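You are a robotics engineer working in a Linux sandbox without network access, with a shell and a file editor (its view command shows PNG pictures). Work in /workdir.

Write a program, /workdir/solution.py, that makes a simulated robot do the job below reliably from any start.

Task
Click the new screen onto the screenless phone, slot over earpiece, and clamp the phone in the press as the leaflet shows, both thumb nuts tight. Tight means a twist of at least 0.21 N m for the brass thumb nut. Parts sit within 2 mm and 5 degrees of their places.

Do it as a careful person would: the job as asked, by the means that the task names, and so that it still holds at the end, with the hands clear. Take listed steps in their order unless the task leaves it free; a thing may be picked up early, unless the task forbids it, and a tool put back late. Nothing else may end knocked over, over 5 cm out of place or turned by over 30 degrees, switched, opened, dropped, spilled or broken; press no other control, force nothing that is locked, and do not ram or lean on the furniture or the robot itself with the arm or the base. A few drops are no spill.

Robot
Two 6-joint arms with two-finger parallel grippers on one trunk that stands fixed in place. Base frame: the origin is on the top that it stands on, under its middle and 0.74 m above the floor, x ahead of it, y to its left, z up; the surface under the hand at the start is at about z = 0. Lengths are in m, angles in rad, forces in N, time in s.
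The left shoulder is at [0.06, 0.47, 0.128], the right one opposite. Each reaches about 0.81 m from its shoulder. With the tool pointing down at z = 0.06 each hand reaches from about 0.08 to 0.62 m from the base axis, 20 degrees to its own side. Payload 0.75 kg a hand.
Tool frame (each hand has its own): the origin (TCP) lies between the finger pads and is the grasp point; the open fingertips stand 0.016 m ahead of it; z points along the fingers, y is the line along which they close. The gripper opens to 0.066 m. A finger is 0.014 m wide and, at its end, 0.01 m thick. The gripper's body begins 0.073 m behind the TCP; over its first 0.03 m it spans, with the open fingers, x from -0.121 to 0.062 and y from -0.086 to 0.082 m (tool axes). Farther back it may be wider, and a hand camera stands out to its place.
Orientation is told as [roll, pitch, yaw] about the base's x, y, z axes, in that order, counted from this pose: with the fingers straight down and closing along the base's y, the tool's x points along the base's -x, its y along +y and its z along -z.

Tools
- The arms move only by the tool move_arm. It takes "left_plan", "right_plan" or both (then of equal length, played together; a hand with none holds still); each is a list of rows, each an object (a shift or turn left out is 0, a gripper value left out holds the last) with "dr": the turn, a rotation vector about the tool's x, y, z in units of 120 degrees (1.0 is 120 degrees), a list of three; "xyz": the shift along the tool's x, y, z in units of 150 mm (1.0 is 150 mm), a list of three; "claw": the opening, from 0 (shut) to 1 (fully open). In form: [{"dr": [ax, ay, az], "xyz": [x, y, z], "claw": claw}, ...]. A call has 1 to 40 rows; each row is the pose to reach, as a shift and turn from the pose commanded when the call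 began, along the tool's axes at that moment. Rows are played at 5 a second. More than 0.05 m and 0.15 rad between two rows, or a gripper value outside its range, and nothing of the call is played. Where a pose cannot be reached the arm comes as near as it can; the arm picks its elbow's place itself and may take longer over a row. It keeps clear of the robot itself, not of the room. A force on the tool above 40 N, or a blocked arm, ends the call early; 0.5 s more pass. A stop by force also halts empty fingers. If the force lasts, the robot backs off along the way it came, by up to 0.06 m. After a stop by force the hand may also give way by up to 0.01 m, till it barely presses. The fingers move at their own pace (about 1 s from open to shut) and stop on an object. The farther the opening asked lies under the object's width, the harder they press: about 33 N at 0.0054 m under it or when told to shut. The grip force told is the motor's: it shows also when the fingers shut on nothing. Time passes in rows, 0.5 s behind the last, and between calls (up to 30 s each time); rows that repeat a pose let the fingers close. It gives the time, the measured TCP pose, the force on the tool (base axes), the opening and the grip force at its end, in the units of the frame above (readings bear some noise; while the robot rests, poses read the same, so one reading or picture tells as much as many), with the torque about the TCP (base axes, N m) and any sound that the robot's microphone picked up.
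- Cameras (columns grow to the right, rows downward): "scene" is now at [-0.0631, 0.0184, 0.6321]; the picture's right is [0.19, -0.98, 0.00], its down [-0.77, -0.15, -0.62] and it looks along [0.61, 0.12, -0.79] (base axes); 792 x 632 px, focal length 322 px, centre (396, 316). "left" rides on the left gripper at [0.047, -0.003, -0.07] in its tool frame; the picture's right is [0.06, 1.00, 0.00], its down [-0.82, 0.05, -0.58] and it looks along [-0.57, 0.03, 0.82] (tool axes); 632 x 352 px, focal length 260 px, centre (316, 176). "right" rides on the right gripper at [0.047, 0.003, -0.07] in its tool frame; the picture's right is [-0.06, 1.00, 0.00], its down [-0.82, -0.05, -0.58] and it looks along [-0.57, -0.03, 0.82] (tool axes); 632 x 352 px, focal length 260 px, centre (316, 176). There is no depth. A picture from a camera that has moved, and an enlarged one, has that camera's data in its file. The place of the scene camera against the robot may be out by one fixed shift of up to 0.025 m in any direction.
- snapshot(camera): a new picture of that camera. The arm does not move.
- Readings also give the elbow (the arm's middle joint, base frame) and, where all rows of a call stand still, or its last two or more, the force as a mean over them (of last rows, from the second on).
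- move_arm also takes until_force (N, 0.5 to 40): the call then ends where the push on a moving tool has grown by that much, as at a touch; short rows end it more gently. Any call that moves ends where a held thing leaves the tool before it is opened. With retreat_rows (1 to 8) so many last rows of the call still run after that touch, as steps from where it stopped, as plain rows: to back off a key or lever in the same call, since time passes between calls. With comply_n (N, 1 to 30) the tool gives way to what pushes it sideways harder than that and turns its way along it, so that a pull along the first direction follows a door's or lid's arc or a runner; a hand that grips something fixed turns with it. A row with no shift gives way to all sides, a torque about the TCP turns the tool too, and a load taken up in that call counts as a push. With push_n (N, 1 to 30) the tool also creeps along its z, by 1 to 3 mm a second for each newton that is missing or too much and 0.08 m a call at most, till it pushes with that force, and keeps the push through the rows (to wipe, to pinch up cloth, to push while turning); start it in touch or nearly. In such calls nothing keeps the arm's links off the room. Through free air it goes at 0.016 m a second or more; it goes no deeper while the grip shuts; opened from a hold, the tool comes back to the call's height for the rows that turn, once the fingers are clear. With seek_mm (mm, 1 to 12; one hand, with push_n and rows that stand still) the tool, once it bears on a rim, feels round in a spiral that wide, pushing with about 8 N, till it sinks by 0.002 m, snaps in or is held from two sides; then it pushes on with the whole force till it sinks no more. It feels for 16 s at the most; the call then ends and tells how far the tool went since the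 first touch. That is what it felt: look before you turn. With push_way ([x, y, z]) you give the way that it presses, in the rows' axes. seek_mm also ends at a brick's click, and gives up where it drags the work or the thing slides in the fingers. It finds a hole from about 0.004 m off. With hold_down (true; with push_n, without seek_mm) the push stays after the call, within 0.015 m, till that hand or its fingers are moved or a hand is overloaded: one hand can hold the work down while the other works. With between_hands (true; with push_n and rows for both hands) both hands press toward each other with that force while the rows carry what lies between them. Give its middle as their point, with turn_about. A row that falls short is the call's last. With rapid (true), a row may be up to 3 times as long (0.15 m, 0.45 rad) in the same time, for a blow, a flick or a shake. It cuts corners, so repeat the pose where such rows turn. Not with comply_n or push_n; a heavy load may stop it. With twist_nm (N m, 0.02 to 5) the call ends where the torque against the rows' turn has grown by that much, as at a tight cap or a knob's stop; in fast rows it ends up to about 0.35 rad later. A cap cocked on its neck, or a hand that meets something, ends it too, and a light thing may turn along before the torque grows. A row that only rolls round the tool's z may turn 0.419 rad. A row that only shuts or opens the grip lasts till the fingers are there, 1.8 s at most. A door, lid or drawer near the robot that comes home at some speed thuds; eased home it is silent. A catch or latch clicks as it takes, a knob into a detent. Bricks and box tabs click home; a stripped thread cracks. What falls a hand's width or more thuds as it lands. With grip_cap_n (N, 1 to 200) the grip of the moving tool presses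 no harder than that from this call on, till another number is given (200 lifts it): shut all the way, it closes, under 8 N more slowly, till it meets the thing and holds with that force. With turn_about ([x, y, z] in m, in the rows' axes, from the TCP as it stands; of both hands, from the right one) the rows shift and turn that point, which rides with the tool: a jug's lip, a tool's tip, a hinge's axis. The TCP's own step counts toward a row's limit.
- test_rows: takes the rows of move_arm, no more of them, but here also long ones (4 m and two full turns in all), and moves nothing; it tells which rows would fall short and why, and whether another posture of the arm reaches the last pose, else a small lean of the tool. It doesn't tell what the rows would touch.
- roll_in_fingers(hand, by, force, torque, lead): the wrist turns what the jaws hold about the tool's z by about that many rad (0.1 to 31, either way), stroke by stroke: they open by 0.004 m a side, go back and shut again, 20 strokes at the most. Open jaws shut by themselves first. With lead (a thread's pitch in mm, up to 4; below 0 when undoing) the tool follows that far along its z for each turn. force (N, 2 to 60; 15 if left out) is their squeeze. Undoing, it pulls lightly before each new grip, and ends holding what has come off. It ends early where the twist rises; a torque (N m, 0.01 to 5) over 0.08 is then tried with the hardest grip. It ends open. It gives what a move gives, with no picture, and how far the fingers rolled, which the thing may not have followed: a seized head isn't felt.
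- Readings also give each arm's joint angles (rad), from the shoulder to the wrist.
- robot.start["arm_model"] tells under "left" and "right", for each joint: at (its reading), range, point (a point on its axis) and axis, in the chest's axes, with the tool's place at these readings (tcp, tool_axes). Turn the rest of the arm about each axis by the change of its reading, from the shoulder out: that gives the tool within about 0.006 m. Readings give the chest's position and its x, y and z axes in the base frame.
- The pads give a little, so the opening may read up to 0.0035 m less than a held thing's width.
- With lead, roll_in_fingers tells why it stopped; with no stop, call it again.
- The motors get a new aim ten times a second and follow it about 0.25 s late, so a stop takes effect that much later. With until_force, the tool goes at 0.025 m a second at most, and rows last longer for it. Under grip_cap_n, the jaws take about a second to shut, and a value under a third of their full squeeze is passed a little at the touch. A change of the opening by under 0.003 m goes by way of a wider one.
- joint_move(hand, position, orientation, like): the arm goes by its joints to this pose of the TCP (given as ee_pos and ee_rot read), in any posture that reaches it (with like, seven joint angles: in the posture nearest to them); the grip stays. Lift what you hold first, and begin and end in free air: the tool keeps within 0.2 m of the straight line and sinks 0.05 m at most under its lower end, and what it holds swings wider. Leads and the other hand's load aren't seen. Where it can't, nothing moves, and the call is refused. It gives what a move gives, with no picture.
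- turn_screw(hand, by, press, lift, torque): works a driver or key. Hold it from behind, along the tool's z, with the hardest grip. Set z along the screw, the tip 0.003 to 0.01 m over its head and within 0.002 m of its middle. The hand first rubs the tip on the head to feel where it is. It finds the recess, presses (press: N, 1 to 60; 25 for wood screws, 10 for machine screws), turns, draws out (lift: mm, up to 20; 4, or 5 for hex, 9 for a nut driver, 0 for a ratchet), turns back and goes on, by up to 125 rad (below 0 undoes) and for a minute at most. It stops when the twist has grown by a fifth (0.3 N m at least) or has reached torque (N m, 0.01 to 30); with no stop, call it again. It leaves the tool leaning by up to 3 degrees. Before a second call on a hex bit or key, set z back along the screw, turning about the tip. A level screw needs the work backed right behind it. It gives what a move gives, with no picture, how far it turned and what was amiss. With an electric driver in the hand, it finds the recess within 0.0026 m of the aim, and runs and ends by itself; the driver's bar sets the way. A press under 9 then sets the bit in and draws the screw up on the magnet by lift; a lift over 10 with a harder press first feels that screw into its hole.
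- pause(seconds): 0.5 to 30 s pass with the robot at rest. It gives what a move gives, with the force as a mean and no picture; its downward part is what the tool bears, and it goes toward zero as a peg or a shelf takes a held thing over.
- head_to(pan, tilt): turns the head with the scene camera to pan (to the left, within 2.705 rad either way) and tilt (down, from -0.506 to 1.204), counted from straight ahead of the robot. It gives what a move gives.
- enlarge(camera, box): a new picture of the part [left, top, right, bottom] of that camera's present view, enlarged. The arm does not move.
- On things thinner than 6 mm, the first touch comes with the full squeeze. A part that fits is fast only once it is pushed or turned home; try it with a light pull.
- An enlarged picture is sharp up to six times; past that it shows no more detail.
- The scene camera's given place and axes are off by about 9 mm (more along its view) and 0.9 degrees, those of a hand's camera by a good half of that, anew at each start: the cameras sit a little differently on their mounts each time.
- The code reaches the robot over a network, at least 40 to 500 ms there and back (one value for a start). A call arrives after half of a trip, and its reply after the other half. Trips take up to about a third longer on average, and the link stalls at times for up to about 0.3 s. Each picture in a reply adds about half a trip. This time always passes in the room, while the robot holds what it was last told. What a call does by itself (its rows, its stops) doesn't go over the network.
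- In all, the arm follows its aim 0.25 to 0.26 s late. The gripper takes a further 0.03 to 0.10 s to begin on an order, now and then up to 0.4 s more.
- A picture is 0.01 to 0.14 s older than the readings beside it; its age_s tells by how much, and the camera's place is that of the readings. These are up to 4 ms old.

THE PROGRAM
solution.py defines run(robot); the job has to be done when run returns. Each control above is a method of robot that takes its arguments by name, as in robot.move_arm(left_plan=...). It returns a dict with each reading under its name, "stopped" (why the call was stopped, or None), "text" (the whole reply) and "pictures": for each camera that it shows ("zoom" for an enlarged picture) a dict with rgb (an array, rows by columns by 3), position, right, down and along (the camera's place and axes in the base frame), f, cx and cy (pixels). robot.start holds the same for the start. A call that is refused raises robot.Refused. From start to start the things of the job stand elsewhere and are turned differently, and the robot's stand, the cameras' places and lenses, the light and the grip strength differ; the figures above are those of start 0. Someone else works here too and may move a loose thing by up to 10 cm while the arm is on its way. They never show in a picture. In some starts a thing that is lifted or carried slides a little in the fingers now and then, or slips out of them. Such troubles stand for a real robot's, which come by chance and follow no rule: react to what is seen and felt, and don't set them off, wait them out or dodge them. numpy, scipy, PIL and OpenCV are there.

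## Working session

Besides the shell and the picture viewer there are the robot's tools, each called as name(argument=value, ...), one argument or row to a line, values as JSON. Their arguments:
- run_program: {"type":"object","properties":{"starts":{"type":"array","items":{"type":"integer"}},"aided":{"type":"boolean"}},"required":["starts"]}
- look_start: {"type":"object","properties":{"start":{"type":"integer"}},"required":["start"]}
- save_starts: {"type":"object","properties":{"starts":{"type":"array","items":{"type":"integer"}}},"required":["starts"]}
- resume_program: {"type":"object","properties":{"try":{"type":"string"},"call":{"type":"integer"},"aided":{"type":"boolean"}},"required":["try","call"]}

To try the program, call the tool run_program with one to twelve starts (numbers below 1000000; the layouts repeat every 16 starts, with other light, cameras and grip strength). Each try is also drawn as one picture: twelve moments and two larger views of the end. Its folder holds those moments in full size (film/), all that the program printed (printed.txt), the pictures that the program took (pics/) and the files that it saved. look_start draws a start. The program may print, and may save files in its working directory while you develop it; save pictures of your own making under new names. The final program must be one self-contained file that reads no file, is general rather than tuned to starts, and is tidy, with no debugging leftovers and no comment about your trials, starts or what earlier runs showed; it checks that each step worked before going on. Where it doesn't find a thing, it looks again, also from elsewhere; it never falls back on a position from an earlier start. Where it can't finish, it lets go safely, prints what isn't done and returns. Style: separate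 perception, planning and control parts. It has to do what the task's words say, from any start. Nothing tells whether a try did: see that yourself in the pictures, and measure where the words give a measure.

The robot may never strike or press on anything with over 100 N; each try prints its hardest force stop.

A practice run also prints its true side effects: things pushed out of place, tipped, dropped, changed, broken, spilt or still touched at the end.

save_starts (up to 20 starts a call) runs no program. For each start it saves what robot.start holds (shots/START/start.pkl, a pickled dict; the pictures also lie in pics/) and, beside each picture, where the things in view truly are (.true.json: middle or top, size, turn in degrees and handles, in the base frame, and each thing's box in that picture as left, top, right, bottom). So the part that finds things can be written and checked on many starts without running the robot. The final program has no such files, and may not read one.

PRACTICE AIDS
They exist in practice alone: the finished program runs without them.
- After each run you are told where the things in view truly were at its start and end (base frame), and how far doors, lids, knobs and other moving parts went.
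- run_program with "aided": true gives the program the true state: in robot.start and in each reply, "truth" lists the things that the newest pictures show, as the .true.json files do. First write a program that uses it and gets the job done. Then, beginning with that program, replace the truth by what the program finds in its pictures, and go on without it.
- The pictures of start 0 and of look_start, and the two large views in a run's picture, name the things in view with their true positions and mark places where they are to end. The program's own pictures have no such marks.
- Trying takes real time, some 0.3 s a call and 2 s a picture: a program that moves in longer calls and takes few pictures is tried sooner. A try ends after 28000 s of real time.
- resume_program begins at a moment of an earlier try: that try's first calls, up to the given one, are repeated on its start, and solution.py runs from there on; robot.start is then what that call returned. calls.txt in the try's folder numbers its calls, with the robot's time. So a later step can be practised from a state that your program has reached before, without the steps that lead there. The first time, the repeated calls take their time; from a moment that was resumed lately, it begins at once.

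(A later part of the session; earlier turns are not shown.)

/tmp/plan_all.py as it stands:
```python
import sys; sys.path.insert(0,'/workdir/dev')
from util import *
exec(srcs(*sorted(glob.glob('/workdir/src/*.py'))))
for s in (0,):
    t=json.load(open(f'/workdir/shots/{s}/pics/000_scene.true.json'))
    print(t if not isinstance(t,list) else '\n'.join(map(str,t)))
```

```bash
cd /workdir && cat dev/debug.py dev/exp11.py dev/exp12.py dev/exp13.py dev/plan_all.py dev/base.py
```

```text
# ---- development only ----
import pickle as _pickle, time as _time, os as _os, traceback as _tb, sys as _sys
np.set_printoptions(precision=2, suppress=True, linewidth=200)
_n = {'calls': 0, 'pic': 0, 't0': _time.time()}
_log = []
def _say(*a):
    print('[%3d %4.0fs]' % (_n['calls'], _time.time() - _n['t0']), *a, flush=True)
def _p(T):
    r = Rotation.from_matrix(T[:3, :3]).as_euler('xyz', degrees=True)
    return '(%.1f %.1f %.1f | %.1f %.1f %.1f)' % (*(T[:3, 3] * 1e3), *r)
def _d(v):
    return '(%.2f %.2f %.2f | %.2f %.2f %.2f)' % (*(v[:3] * 1e3), *(v[3:] / DEG))
class _Robot:
    def __init__(s, r): s._r = r; s.start = r.start; s.Refused = r.Refused
    def __getattr__(s, k):
        if k.startswith('_'): raise AttributeError(k)
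        f = getattr(s._r, k)
        def g(**kw):
            out = f(**kw); _n['calls'] += 1
            t = out.get('text', '')
            extra = [l for l in t.split('\n') if not l.startswith(('clock', 'left_', 'right_', 'chest', 'head pan', 'left joints allow', 'right joints allow', 'stops so far'))]
            if out.get('stopped') or out.get('heard') or (k not in ('snapshot', 'enlarge') and any(extra)): _say('   ', k, 'stopped:', out.get('stopped'), extra)
            return out
        return g
def _draw(fit, tag):
    views = []
    for v, _ in fit.pairs:
        if v not in views: views.append(v)
    ims = []
    for v in views:
        im = cv2.resize(np.clip(v.rgb[:, :, ::-1], 0, 255).astype(np.uint8), None, fx=1.5, fy=1.5, interpolation=cv2.INTER_CUBIC)
        for s in fit.sights:
            if s.view is v:
                good = (s.trust > 0) & (np.abs(s.misses()) < np.maximum(0.9, 0.35 * s.per_mm))
                for p, g in zip(s.pixels, good):
                    q = (p + 0.5) * 1.5 - 0.5
                    cv2.circle(im, (int(q[0] * 16), int(q[1] * 16)), 16, (255, 255, 0) if g else (255, 0, 255), -1, cv2.LINE_AA, 4)
        ims.append(im)
    w = max(i.shape[1] for i in ims)
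    cv2.imwrite('fit_%03d_%s.jpg' % (_n['calls'], tag), np.vstack([np.pad(i, ((0, 0), (0, w - i.shape[1]), (0, 0))) for i in ims]), [1, 88])
_last = {}
def _wrap(cls, name, after=None, before=None):
    f = getattr(cls, name)
    def g(self, *a, **k):
        b = before(self, *a, **k) if before else None
        out = f(self, *a, **k)
        if after: after(self, out, b, *a, **k)
        return out
    setattr(cls, name, g)
_wrap(Fit, 'refine', lambda s, o, b, *a, **k: _last.update(fit=s))
def _agree(fit):
    return ' '.join('%s%s:%.2f/%d' % ('c.' if s.view.camera.parent else 'f.', s.body.name, s.agreement(), len(s.edges)) for s in fit.sights if len(s.edges) >= 8)
def _sight_before(s, arm, *a, **k):
    part = a[0] if a else None
    return arm.hand.world.copy(), (part.local.copy() if part else None)
def _sight_after(tag):
    def f(s, out, b, arm, *a, **k):
        fit = _last['fit']; _draw(fit, tag); part = a[0] if a else None
        _say(tag, part.name if part else '', out, k, 'hand moved', _d(between(b[0], arm.hand.world)), 'err', _d(arm.error.at(arm.q)))
        _say('      ', _agree(fit))
        if tag == 'nut': _say('       nut in press', _p(inv(s.press.world) @ part.world), 'moved', _d(between(b[1], part.local)))
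        if tag == 'stack':
            _say('       part moved', _d(between(b[1], part.local)), 'in press', _p(inv(s.press.world) @ part.world), 'in hand', _p(DOWN @ inv(arm.hand.world) @ part.world))
            far = [v for v, _ in fit.pairs if v.camera is s.scene]; close = [v for v, _ in fit.pairs if v.camera is not s.scene]
            if far and out and False:
                T0 = part.world.copy(); f2 = Fit([(far[0], part)] + [(far[0], x) for x in s.stack if x is not part], {part: spread(20, 20, 5, 5 if part.shape.symmetry else .01), s.scene: spread(5, 5, 1, 1)}, s.blockers()).refine((1, .8, .5, .5))
                _say('       scene-only shift (base)', (part.world - T0)[:3, 3] * 1e3, 'rot', between(T0, part.world)[3:] / DEG); f2.undo()
        if tag == 'part':
            _say('       tip in part', apply(inv(part.world) @ arm.hand.world, FINGER_TIP) * 1e3)
    return f
_wrap(Bench, 'sight_part', _sight_after('part'), _sight_before)
_wrap(Bench, 'sight_stack', _sight_after('stack'), _sight_before)
_wrap(Bench, 'sight_nut', _sight_after('nut'), _sight_before)
_wrap(Bench, 'align_with_arm', _sight_after('align'), _sight_before)
_wrap(Bench, 'find', lambda s, o, b, part, *a, **k: (_draw(_last['fit'], 'find') if o is not None else 0, _say('find', part.name, o is not None, _p(part.world), _agree(_last['fit']))))
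_wrap(Bench, 'survey', lambda s, o, b: [_say('  ', x.name, _p(x.world)) for x in s.known])
def _played(s, out, b, aims, claw=None, **k):
    _log.append((s.side, _n['calls'], _sys._getframe(2).f_code.co_name, np.array(aims), s.q.copy(), s.bias.copy(), s.reply[s.side + '_force']))
    _say('   ', s.side[0], '/'.join(_sys._getframe(i).f_code.co_name for i in (2, 3, 4) if _sys._getframe(i).f_code.co_name not in ('g', 'follow')), len(aims), 'rows; at', _p(s.hand.world @ DOWN), 'lag', np.round((s.q - s.aim - s.sag(s.q)) * 1e3, 1), 'F', s.reply[s.side + '_force'], 'Tz', s.reply[s.side + '_torque'][2], 'gap %.1f' % (s.gap * 1e3))
_wrap(Arm, 'play', _played)
_wrap(Planner, 'best', lambda s, o, b, part, *a, **k: _say('plan', part.name, None if o is None else (round(o.cost, 2), o.arm.side, 'grasp', _p(o.grasp @ DOWN), 'goal', _p(o.goal))))
def _save(job, k):
    robots = [(o, o.robot) for o in [job, job.bench] + job.arms]
    for o, _ in robots: o.robot = None
    keep = job.bench.overview._maps; job.bench.overview._maps = {}
    for a in job.arms:
        a.reply = {x: y for x, y in a.reply.items() if x != 'pictures'}
        for v, _ in a.finger_views: v._maps = {}
    class P(_pickle.Pickler):
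        def reducer_override(s, o):
            if isinstance(o, type) and o.__name__ in globals() and globals()[o.__name__] is o and o.__module__ == Job.__module__: return eval, (o.__name__,)
            return NotImplemented
    with open('state_%d.pkl' % k, 'wb') as f: P(f).dump(job)
    for o, r in robots: o.robot = r
    _say('=== saved state', k, 'at call', _n['calls'])
def _load(path, robot):
    class U(_pickle.Unpickler):
        def find_class(s, m, n):
            if n == 'eval': return lambda x: globals()[x]
            return super().find_class(m, n)
    job = U(open(path, 'rb')).load()
    for o in [job, job.bench] + job.arms: o.robot = robot
    return job
def run(robot):
    robot = _Robot(robot); first = 0
    if RESUME:
        job = _load('/workdir/runs/%s/state_%d.pkl' % RESUME[:2], robot); first = RESUME[1]; _n['calls'] = RESUME[2]
        job.planner = Planner(job.bench, job.arms)
        if not hasattr(job, 'sounds'):
            job.sounds = ['snap']
            for a in job.arms: a.sounds = job.sounds; a.load = 0.0; a.hand.shape = gripper_shape()
            for n in job.bench.nuts: n.shape = nut_shape()
        for a in job.arms: a.chain.clockwise = -np.sign(a.chain.axes[ROLL, 2])
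        job.handler = Handler(job.arms, job.bench, job.planner)
    else:
        job = Job(robot)
        for a in job.arms: _say(a.side, 'mount', _d(between(a.mount, a.camera.local)))
    try:
        if 'experiment' in globals(): first = experiment(job)
        if first is None: return
        for k, (name, step) in enumerate(job.steps()):
            if k < first or k > LAST: continue
            _say('=== step', k, name); step(); _save(job, k + 1)
    except Exception:
        print(_tb.format_exc())
    finally:
        _pickle.dump(_log, open('log.pkl', 'wb'))
def tr(job,arm,all=False):
    r=job.robot.snapshot(camera=arm.side)
    print('   TRUTH   ',[(t['name'][:9],t['yaw'],t['tilt'],t['foot_top_z']) for t in r.get('truth',[]) if t['centre'][1]>-0.1 and t['centre'][1]<0.2 and t['centre'][0]<0.5 and (all or 'nut' in t['name'])])
    return r
def small(job,arm,nut,n,step,limit):
    a=-n*step/2; arm.roll_to(a); arm.grip(0)
    for k in range(n):
        a+=step; arm.roll_to(a); tz=-arm.reply[arm.side+'_torque'][2]
        _say('SMALL',arm.side,k,'wound %.3f lag %.3f'%(arm.wound,a-arm.wound),'torque',-tz,'heard',arm.reply.get('heard'),'F',arm.reply[arm.side+'_force'],'gap %.1f'%(arm.gap*1e3))
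        if abs(tz)>limit: break
    arm.roll_to(arm.wound); arm.grip(40*MM); arm.roll_to(0)
    return abs(tz)>limit
def experiment(job):
    b=job.bench; robot=job.robot
    A=max(b.nuts,key=lambda n:n.world[1,3]); B=min(b.nuts,key=lambda n:n.world[1,3])
    b.stack.remove(B)
    ok=b.sight_stack(job.arms[1],B,True); _say('SEEN',ok,job.handler.sits(B,job.on_stud(-1,55.3*MM)))
    if not ok: b.forget(B)
    job.handler.install(B,lambda:job.on_stud(-1,HANDLING['nut'].seat),STUD_TOP-HANDLING['nut'].seat)
    tr(job,job.arms[1])
    arm=job.go_to_nut(B); B.local=job.on_stud(-1,55.3*MM)
    for k in range(8):
        job.stroke(arm,B,4.7)
        if k%2: arm.roll_to(0); job.centre_on(arm,B)
    tr(job,arm); _save(job,12)
    done={A:False,B:False}
    for k in range(10):
        for nut in (B,A):
            if done[nut]: continue
            arm=job.go_to_nut(nut); done[nut]=small(job,arm,nut,3,0.16,0.3)
        tr(job,arm)
        if all(done.values()): break
    _save(job,13)
    print(job.robot.pause(seconds=5).get('heard'),job.sounds)
def tr(job,arm,all=False):
    r=job.robot.snapshot(camera=arm.side)
    print('P   TRUTH   ',[(t['name'][:9],t['yaw'],t['tilt'],t['foot_top_z']) for t in r.get('truth',[]) if t['centre'][1]>-0.1 and t['centre'][1]<0.2 and t['centre'][0]<0.5 and (all or 'nut' in t['name'])])
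def probe(arm,step,n,limit=1):
    a=arm.chain.clockwise*arm.aim[ROLL]; out=[]
    for k in range(n):
        a+=step; arm.roll_to(a); h=arm.reply.get('heard')
        out.append('%.0f/%.0f/%.2f%s'%(arm.wound*1e3,(a-arm.wound)*1e3,arm.reply[arm.side+'_torque'][2],' **'+h+'**' if h else ''))
        if step>0 and a-arm.wound>limit: break
    print('P',arm.side,step,' '.join(out))
def relax(arm): probe(arm,(arm.wound-arm.chain.clockwise*arm.aim[ROLL])/2*1.15,2)
def experiment(job):
    b=job.bench; robot=job.robot
    A=max(b.nuts,key=lambda n:n.world[1,3]); B=min(b.nuts,key=lambda n:n.world[1,3])
    arm=job.arms[0]; tr(job,arm,True); arm.grip(0)
    probe(arm,0.015,12,0.042); relax(arm)
    for limit in (0.042,0.055):
        probe(arm,-0.02,6); probe(arm,-0.1,4); probe(arm,0.1,3,0.02); probe(arm,0.02,25,limit); relax(arm); tr(job,arm)
    arm.grip(40*MM)
    arm=job.go_to_nut(B); arm.grip(0)
    probe(arm,0.015,20,0.042); relax(arm)
    probe(arm,-0.02,6); probe(arm,-0.1,4); probe(arm,0.1,3,0.02); probe(arm,0.02,25,0.042); relax(arm); tr(job,arm)
    probe(arm,-0.1,5);  arm.grip(40*MM)
    arm=job.go_to_nut(A); arm.grip(0); probe(arm,0.02,25,0.042); relax(arm); tr(job,arm); arm.grip(40*MM)
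    arm=job.go_to_nut(B); arm.grip(0); probe(arm,0.1,3,0.02); probe(arm,0.02,25,0.042); relax(arm); tr(job,arm); arm.grip(40*MM)
    _save(job,14)
    print('P',job.robot.pause(seconds=5).get('heard'),job.sounds)
def tr(job,arm,all=False):
    r=job.robot.snapshot(camera=arm.side)
    print('P   TRUTH   ',[(t['name'][:9],t['yaw'],t['tilt'],t['foot_top_z']) for t in r.get('truth',[]) if t['centre'][1]>-0.1 and t['centre'][1]<0.2 and 0.25<t['centre'][0]<0.5 and (all or 'nut' in t['name'])])
def probe(arm,step,n,limit=1):
    a=arm.chain.clockwise*arm.aim[ROLL]; out=[]
    for k in range(n):
        a+=step; arm.roll_to(a); h=arm.reply.get('heard')
        out.append('%.0f/%.0f/%.2f%s'%(arm.wound*1e3,(a-arm.wound)*1e3,arm.reply[arm.side+'_torque'][2],' **'+h+'**' if h else ''))
        if step>0 and a-arm.wound>limit: break
    print('P',arm.side,step,' '.join(out))
    return step>0 and a-arm.wound>limit
def relax(arm): probe(arm,(arm.wound-arm.chain.clockwise*arm.aim[ROLL])/2*1.15,2)
def experiment(job):
    b=job.bench; robot=job.robot
    A=min(b.nuts,key=lambda n:n.world[0,3])
    job.handler.install(A,lambda:job.on_stud(1,HANDLING['nut'].seat),STUD_TOP-HANDLING['nut'].seat)
    arm=job.go_to_nut(A); tr(job,arm); A.local=job.on_stud(1,55.1*MM)
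    for k in range(8):
        job.stroke(arm,A,4.7)
        if k%2: arm.roll_to(0); job.centre_on(arm,A); tr(job,arm)
    for k in range(4):
        arm.roll_to(-2.3); arm.grip(0); hit=probe(arm,0.15,30,0.025); relax(arm); tr(job,arm)
        if hit: break
        arm.grip(38*MM); arm.roll_to(0); A.local=raised(A.local,-0.9*MM); job.centre_on(arm,A)
    arm.grip(38*MM); arm.roll_to(0); arm.grip(0)
    for limit in (0.025,0.04,0.055):
        probe(arm,-0.02,6); probe(arm,-0.1,4); tr(job,arm); probe(arm,0.1,3,0.02); probe(arm,0.02,25,limit); relax(arm); tr(job,arm)
    probe(arm,-0.02,6); probe(arm,-0.1,4); tr(job,arm)
    print('P',job.sounds)
import sys; sys.path.insert(0,'/workdir/dev')
from util import *
import time
exec(srcs(*sorted(glob.glob('/workdir/src/*.py'))))
PRESS={}
class R: pass
class FakeArm:
    def __init__(s,start,side): s.side=side; s.chain=Chain(start,side); s.bulk=[]
names={'green phone mould':'mould','screenless pink phone':'phone','black press pad':'pad','red pressure plate':'plate','new white screen':'screen'}
for s in map(int,sys.argv[1:]):
    start=pickle.load(open(f'/workdir/shots/{s}/start.pkl','rb'))
    r=R(); r.start=start
    arms=[FakeArm(start,x) for x in ('left','right')]
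    b=Bench(r,arms)
    best=(0,None)
    for _,T in candidates(b.overview,b.press.shape,0,b.PRESS_AREA,4):
        b.press.local=T
        f=Fit([(b.overview,b.press)],{b.press:spread(12,1,0.8,4)},[]).search((6,3,1.5)).refine()
        best=max(best,(f.agreement(),b.press.local),key=lambda x:x[0])
    P=flat(*best[1][:2,3],0,np.pi/2); b.press.local=P; b.known=[b.press]
    k=0
    for t in json.load(open(f'/workdir/shots/{s}/pics/000_scene.true.json'))['things']:
        if t['name'] in names: p=getattr(b,names[t['name']])
        elif 'nut' in t['name']: p=b.nuts[k]; k+=1
        else: continue
        p.local=flat(t['centre'][0],t['centre'][1],t['centre'][2]-t['size'][2]/2,t['yaw']*DEG); b.known.append(p)
    pl=Planner(b,arms); out=[]
    for p,z in ((b.mould,14),(b.phone,22),(b.screen,28),(b.pad,30),(b.plate,38),(b.nuts[0],0),(b.nuts[1],0)):
        if p not in b.known: out.append(p.name+' unseen'); continue
        if p.name=='nut':
            res=[pl.best(p,p.world,alike(p,P@pose((j*STUD_X,0,0.056)))) for j in (1,-1)]
        else: res=[pl.best(p,p.world,alike(p,flat(*P[:2,3],z*MM,-np.pi/2)))]
        def d(m):
            if m is None: return 'NONE'
            return '%s%.1f/l%d/a%d'%(m.arm.side[0],m.cost,round(np.degrees(np.arccos(min(1,-m.grasp[2,2])))),round(apply(m.grasp,FINGER_TIP)[0]*1e3))
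        out.append(p.name+' '+','.join(map(d,res)))
        if p.name!='nut': b.known.remove(p)
    print(s,'press %.3f %.3f (%.2f)'%(*P[:2,3],best[0]),' | '.join(out),flush=True)
import numpy as np, pickle, time
from scipy.spatial.transform import Rotation as Rot
R0=np.diag([-1.,1,-1])
def rpy2R(r): return Rot.from_euler('xyz',r).as_matrix()@R0
def R2rpy(R): return Rot.from_matrix(R@R0).as_euler('xyz')
def proj(pic,P):
    d=np.atleast_2d(P)-pic['position']
    z=d@pic['along']
    return np.c_[pic['cx']+pic['f']*(d@pic['right'])/z, pic['cy']+pic['f']*(d@pic['down'])/z]
def zoom(robot,cam,pic,P,k):
    u,v=proj(pic,P)[0]; H,W=pic['rgb'].shape[:2]
    w,h=W/k,H/k
    l=int(np.clip(u-w/2,0,W-w)); t=int(np.clip(v-h/2,0,H-h))
    return robot.enlarge(camera=cam,box=[l,t,int(l+w),int(t+h)])['pictures']['zoom']
```

View /workdir/start0/pics/000_scene.png

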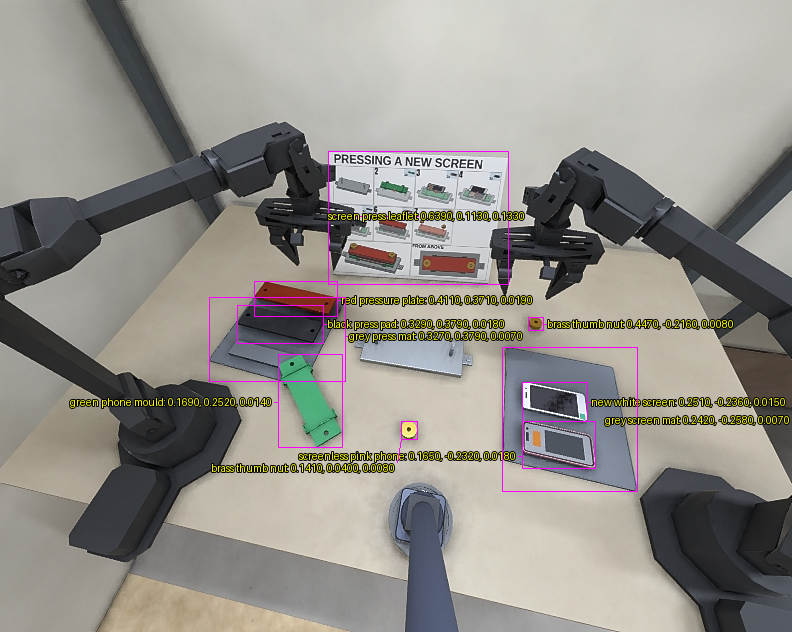

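```bash
cd /workdir && ls runs; ls runs/028_start0 | head -20; grep -E "SMALL|TRUTH" runs/024_start0/printed.txt | cut -c1-170 | head -90
```

```text
002_start0
003_start0
004_start0
005_start0
006_start0
007_start0
007_start8
008_start0
009_start0
010_start0
011_start0
011_start5
012_start0
013_start0
014_start0
015_start0
016_start0
017_start0
018_start0
019_start0
020_start0
021_start0
022_start0
023_start0
024_start0
025_start0
026_start0
027_start0
028_start0
calls.txt
film
film.png
fit_193_stack.jpg
fit_216_stack.jpg
fit_239_stack.jpg
fit_262_stack.jpg
fit_285_stack.jpg
log.pkl
pics
printed.txt
solution.py
   TRUTH    [('brass thu', 77.0, 0, [0.048, 0.064]), ('brass thu', -23.0, 0, [0.055, 0.071])]
   TRUTH    [('brass thu', 77.0, 0, [0.048, 0.064]), ('brass thu', -23.0, 0, [0.047, 0.063])]
[353  180s] SMALL right 0 wound -0.089 lag 0.009 torque 0.03 heard None F [0.0, 1.3, 1.1] gap 28.4
[354  181s] SMALL right 1 wound 0.075 lag 0.005 torque 0.03 heard None F [1.4, 0.1, -1.2] gap 28.4
[355  182s] SMALL right 2 wound 0.234 lag 0.006 torque 0.01 heard None F [2.0, 1.6, 0.3] gap 28.4
[368  204s] SMALL left 0 wound -0.092 lag 0.012 torque 0.05 heard None F [-0.7, 1.8, 0.8] gap 28.7
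[369  206s] SMALL left 1 wound 0.062 lag 0.018 torque 0.06 heard None F [0.0, 1.3, -0.2] gap 28.7
[370  207s] SMALL left 2 wound 0.225 lag 0.015 torque 0.02 heard None F [-0.2, 0.3, 0.6] gap 28.7
   TRUTH    [('brass thu', 51.0, 0, [0.048, 0.064]), ('brass thu', -51.0, 0, [0.047, 0.063])]
[385  231s] SMALL right 0 wound -0.091 lag 0.011 torque 0.05 heard None F [-0.8, -1.6, -0.2] gap 28.9
[386  232s] SMALL right 1 wound 0.073 lag 0.007 torque 0.09 heard None F [0.3, 1.0, 1.1] gap 28.9
[387  233s] SMALL right 2 wound 0.232 lag 0.008 torque 0.05 heard None F [1.1, 2.2, 0.0] gap 28.9
[399  254s] SMALL left 0 wound -0.089 lag 0.009 torque 0.05 heard None F [-0.4, 1.2, 0.6] gap 29.1
[400  255s] SMALL left 1 wound 0.070 lag 0.010 torque 0.07 heard None F [-0.8, 2.4, -0.2] gap 29.1
[401  256s] SMALL left 2 wound 0.225 lag 0.015 torque 0.08 heard None F [-0.5, 0.6, 0.0] gap 29.1
   TRUTH    [('brass thu', 24.0, 0, [0.048, 0.064]), ('brass thu', -77.0, 0, [0.047, 0.063])]
[415  281s] SMALL right 0 wound -0.093 lag 0.013 torque 0.09 heard None F [-0.7, 1.0, 0.8] gap 28.8
[416  282s] SMALL right 1 wound 0.070 lag 0.010 torque 0.02 heard None F [0.1, 1.0, 0.8] gap 28.8
[417  283s] SMALL right 2 wound 0.230 lag 0.010 torque 0.05 heard None F [-0.9, -1.3, 0.2] gap 28.8
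[429  308s] SMALL left 0 wound -0.093 lag 0.013 torque 0.05 heard None F [-1.7, 1.8, -0.5] gap 29.1
[430  310s] SMALL left 1 wound 0.069 lag 0.011 torque 0.06 heard None F [0.7, -1.5, 0.8] gap 29.1
[431  312s] SMALL left 2 wound 0.228 lag 0.012 torque 0.08 heard None F [0.5, 0.2, -0.1] gap 29.1
   TRUTH    [('brass thu', -2.0, 0, [0.047, 0.063]), ('brass thu', -104.0, 0, [0.047, 0.063])]
[447  340s] SMALL right 0 wound -0.095 lag 0.015 torque 0.08 heard None F [3.4, 3.8, 0.5] gap 28.9
[448  341s] SMALL right 1 wound 0.068 lag 0.012 torque 0.05 heard None F [2.7, 4.1, -0.6] gap 28.9
[449  343s] SMALL right 2 wound 0.228 lag 0.012 torque 0.05 heard None F [1.7, 0.6, -0.3] gap 28.9
[463  368s] SMALL left 0 wound -0.091 lag 0.011 torque 0.03 heard None F [-0.3, 0.2, 0.7] gap 28.9
[464  369s] SMALL left 1 wound 0.063 lag 0.017 torque 0.05 heard None F [0.7, 0.0, -0.7] gap 29.1
[465  370s] SMALL left 2 wound 0.232 lag 0.008 torque 0.06 heard None F [0.7, -1.9, 1.0] gap 29.1
   TRUTH    [('brass thu', -29.0, 0, [0.047, 0.063]), ('brass thu', -131.0, 0, [0.047, 0.063])]
[479  395s] SMALL right 0 wound -0.093 lag 0.013 torque 0.09 heard None F [1.9, 3.3, 0.5] gap 29.0
[480  396s] SMALL right 1 wound 0.070 lag 0.010 torque 0.08 heard None F [1.0, 0.9, 0.7] gap 29.0
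[481  398s] SMALL right 2 wound 0.227 lag 0.013 torque 0.09 heard None F [1.7, 2.0, 0.5] gap 29.0
[494  421s] SMALL left 0 wound -0.099 lag 0.019 torque 0.12 heard None F [-0.8, 0.9, 0.7] gap 28.7
[495  422s] SMALL left 1 wound 0.072 lag 0.008 torque 0.07 heard None F [-0.4, 0.8, -1.1] gap 28.6
[496  424s] SMALL left 2 wound 0.223 lag 0.017 torque 0.09 heard None F [-0.6, 0.1, -0.7] gap 28.6
   TRUTH    [('brass thu', -54.0, 0, [0.047, 0.063]), ('brass thu', -156.0, 0, [0.047, 0.063])]
[512  447s] SMALL right 0 wound -0.098 lag 0.018 torque 0.1 heard None F [2.0, 2.8, 4.9] gap 29.0
[513  448s] SMALL right 1 wound 0.060 lag 0.020 torque 0.07 heard None F [0.4, 0.1, 0.5] gap 29.0
[514  449s] SMALL right 2 wound 0.224 lag 0.016 torque 0.08 heard None F [2.2, 2.4, -0.1] gap 28.7
[527  471s] SMALL left 0 wound -0.097 lag 0.017 torque 0.05 heard None F [1.7, -2.9, -2.3] gap 28.5
[528  472s] SMALL left 1 wound 0.065 lag 0.015 torque 0.08 heard None F [2.1, -2.4, -0.1] gap 28.5
[529  473s] SMALL left 2 wound 0.226 lag 0.014 torque 0.07 heard None F [1.4, -0.9, -0.7] gap 28.4
   TRUTH    [('brass thu', -80.0, 0, [0.047, 0.063]), ('brass thu', 179.0, 0, [0.047, 0.063])]
[542  496s] SMALL right 0 wound -0.099 lag 0.019 torque 0.09 heard None F [1.5, 1.0, 0.4] gap 28.6
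[543  497s] SMALL right 1 wound 0.063 lag 0.017 torque 0.12 heard None F [1.0, 1.8, 1.3] gap 28.4
[544  499s] SMALL right 2 wound 0.203 lag 0.037 torque 0.34 heard snap F [0.3, -0.7, 0.7] gap 28.4
[557  521s] SMALL left 0 wound -0.092 lag 0.012 torque 0.1 heard None F [-0.3, 0.3, 0.0] gap 28.3
[558  522s] SMALL left 1 wound 0.063 lag 0.017 torque 0.06 heard None F [-0.4, -0.8, -0.2] gap 28.3
[559  523s] SMALL left 2 wound 0.221 lag 0.019 torque 0.1 heard None F [-0.5, 0.4, 0.2] gap 28.3
   TRUTH    [('brass thu', -106.0, 0, [0.047, 0.063]), ('brass thu', 157.0, 0, [0.047, 0.063])]
[570  539s] SMALL left 0 wound -0.102 lag 0.022 torque 0.17 heard snap F [0.2, 0.9, 3.7] gap 28.7
[571  540s] SMALL left 1 wound 0.039 lag 0.041 torque 0.32 heard None F [-1.0, 1.0, -0.6] gap 28.8
   TRUTH    [('brass thu', -113.0, 0, [0.047, 0.063]), ('brass thu', 157.0, 0, [0.047, 0.063])]
```

```bash
cd /workdir && ls pics | head; ls shots/0 shots/0/pics; cat runs/028_start0/*.json 2>/dev/null | head -c 1500; grep -E "^P " runs/025_start0/printed.txt | cut -c1-330 | head -40
```

```text
shots/0:
pics
start.pkl

shots/0/pics:
000_left.json
000_left.png
000_left.true.json
000_right.json
000_right.png
000_right.true.json
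000_scene.json
000_scene.png
000_scene.true.json
P   TRUTH    [('green pho', -90.0, 0, [0.014, 0.026]), ('screenles', -90.0, 0, [0.022, 0.029]), ('black pre', -90.0, 0, [0.029, 0.037]), ('red press', -90.0, 0, [0.037, 0.047]), ('new white', -90.0, 0, [0.027, 0.029]), ('brass thu', -114.0, 0, [0.047, 0.063]), ('brass thu', 156.0, 0, [0.047, 0.063])]
P left 0.015 6/9/0.08 6/24/0.21 6/39/0.34 6/54/0.43
P left -0.031036366961769687 8/21/0.21 8/-10/-0.04
P left -0.02 6/-28/-0.16 1/-43/-0.27 -24/-38/-0.23 -44/-38/-0.24 -78/-24/-0.15 -95/-27/-0.19
P left -0.1 -184/-38/-0.28 -259/-63/-0.51 -364/-58/-0.49 -472/-50/-0.36
P left 0.1 -463/41/0.35
P left 0.02 -445/43/0.31
P left -0.02465746090810073 -440/13/0.14 -440/-12/-0.04
P   TRUTH    [('brass thu', -113.0, 0, [0.047, 0.063]), ('brass thu', 156.0, 0, [0.047, 0.063])]
P left -0.02 -440/-32/-0.21 -443/-48/-0.36 -461/-50/-0.33 -492/-40/-0.28 -511/-40/-0.31 -532/-39/-0.25
P left -0.1 -659/-12/-0.10 -732/-39/-0.29 -799/-72/-0.58 -917/-55/-0.43
P left 0.1 -904/33/0.27
P left 0.02 -878/27/0.21 -857/25/0.20 -831/20/0.13 -807/15/0.10 -793/21/0.14 -780/28/0.19 -765/34/0.19 -749/38/0.29 -738/47/0.34 -728/56/0.36
P left -0.032388379359677366 -726/22/0.23 -726/-10/-0.03
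P   TRUTH    [('brass thu', -113.0, 0, [0.047, 0.063]), ('brass thu', 156.0, 0, [0.047, 0.063])]
P right 0.015 69/12/0.05 74/22/0.15 87/24/0.18 104/22/0.19 112/28/0.18 139/17/0.12 154/17/0.07 160/26/0.20 170/31/0.24 184/32/0.23 189/42/0.31 203/43/0.34
P right -0.024566071150672 205/16/0.12 205/-8/-0.04
P right -0.02 205/-28/-0.25 203/-46/-0.38 189/-52/-0.42 173/-56/-0.48 167/-70/-0.59 149/-72/-0.64
P right -0.1 34/-58/-0.46 -82/-41/-0.36 -195/-28/-0.22 -289/-35/-0.28
P right 0.1 -289/65/0.48
P right 0.02 -270/67/0.57
P right -0.038304374400946035 -270/28/0.31 -270/-10/-0.01
P   TRUTH    [('brass thu', -113.0, 0, [0.047, 0.063]), ('brass thu', 157.0, 0, [0.047, 0.063])]
P right -0.1 -330/-50/-0.42 -411/-68/-0.62 -523/-57/-0.48 -642/-38/-0.31 -757/-23/-0.14
P left 0.02 30/21/0.14 35/36/0.34 40/50/0.36
P left -0.028978980053552268 42/19/0.26 43/-10/-0.04
P   TRUTH    [('brass thu', -113.0, 0, [0.047, 0.063]), ('brass thu', 157.0, 0, [0.047, 0.063])]
P right 0.1 123/22/0.13
P right 0.02 138/27/0.23 152/33/0.27 165/40/0.32 182/44/0.32
P right -0.025080830719071082 182/18/0.22 182/-7/-0.05
P   TRUTH    [('brass thu', -113.0, 0, [0.047, 0.063]), ('brass thu', 157.0, 0, [0.047, 0.063])]
P None ['snap', 'pop', 'snap', 'pop', 'snap']
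```

```bash
cd /workdir && grep -nE "pop|snap'|Heard|heard:" runs/024_start0/printed.txt runs/022_start0/printed.txt runs/021_start0/printed.txt runs/023_start0/printed.txt | cut -c1-220 | head -40; ls runs/028_start0/film | head -3; cat start0/pics/000_scene.true.json | head -c 2500; grep -rl leaflet dev/*.py
```

```text
runs/024_start0/printed.txt:89:[341  159s]     move_arm stopped: None ['heard: pop']
runs/024_start0/printed.txt:333:[544  499s]     move_arm stopped: None ['heard: snap']
runs/024_start0/printed.txt:336:[545  500s]     move_arm stopped: None ['heard: pop']
runs/024_start0/printed.txt:366:[570  539s]     move_arm stopped: None ['heard: snap']
runs/024_start0/printed.txt:376:None ['snap', 'pop', 'snap', 'pop', 'snap']
runs/022_start0/printed.txt:42:[385  187s]     move_arm stopped: None ['heard: snap']
runs/022_start0/printed.txt:45:[386  189s]     move_arm stopped: None ['heard: pop']
runs/022_start0/printed.txt:47:[386  189s] SMALL left 14 wound 0.938 lag 0.062 torque 0.54 heard pop F [-1.0, 0.2, 0.4] gap 28.3
runs/022_start0/printed.txt:60:[396  202s]     move_arm stopped: None ['heard: snap']
runs/022_start0/printed.txt:63:[397  204s]     move_arm stopped: None ['heard: pop']
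runs/021_start0/printed.txt:107:[314  195s]     move_arm stopped: None ['heard: pop']
00_222s.png
01_237s.png
02_250s.pngcat: start0/pics/000_scene.true.json: No such file or directory
```

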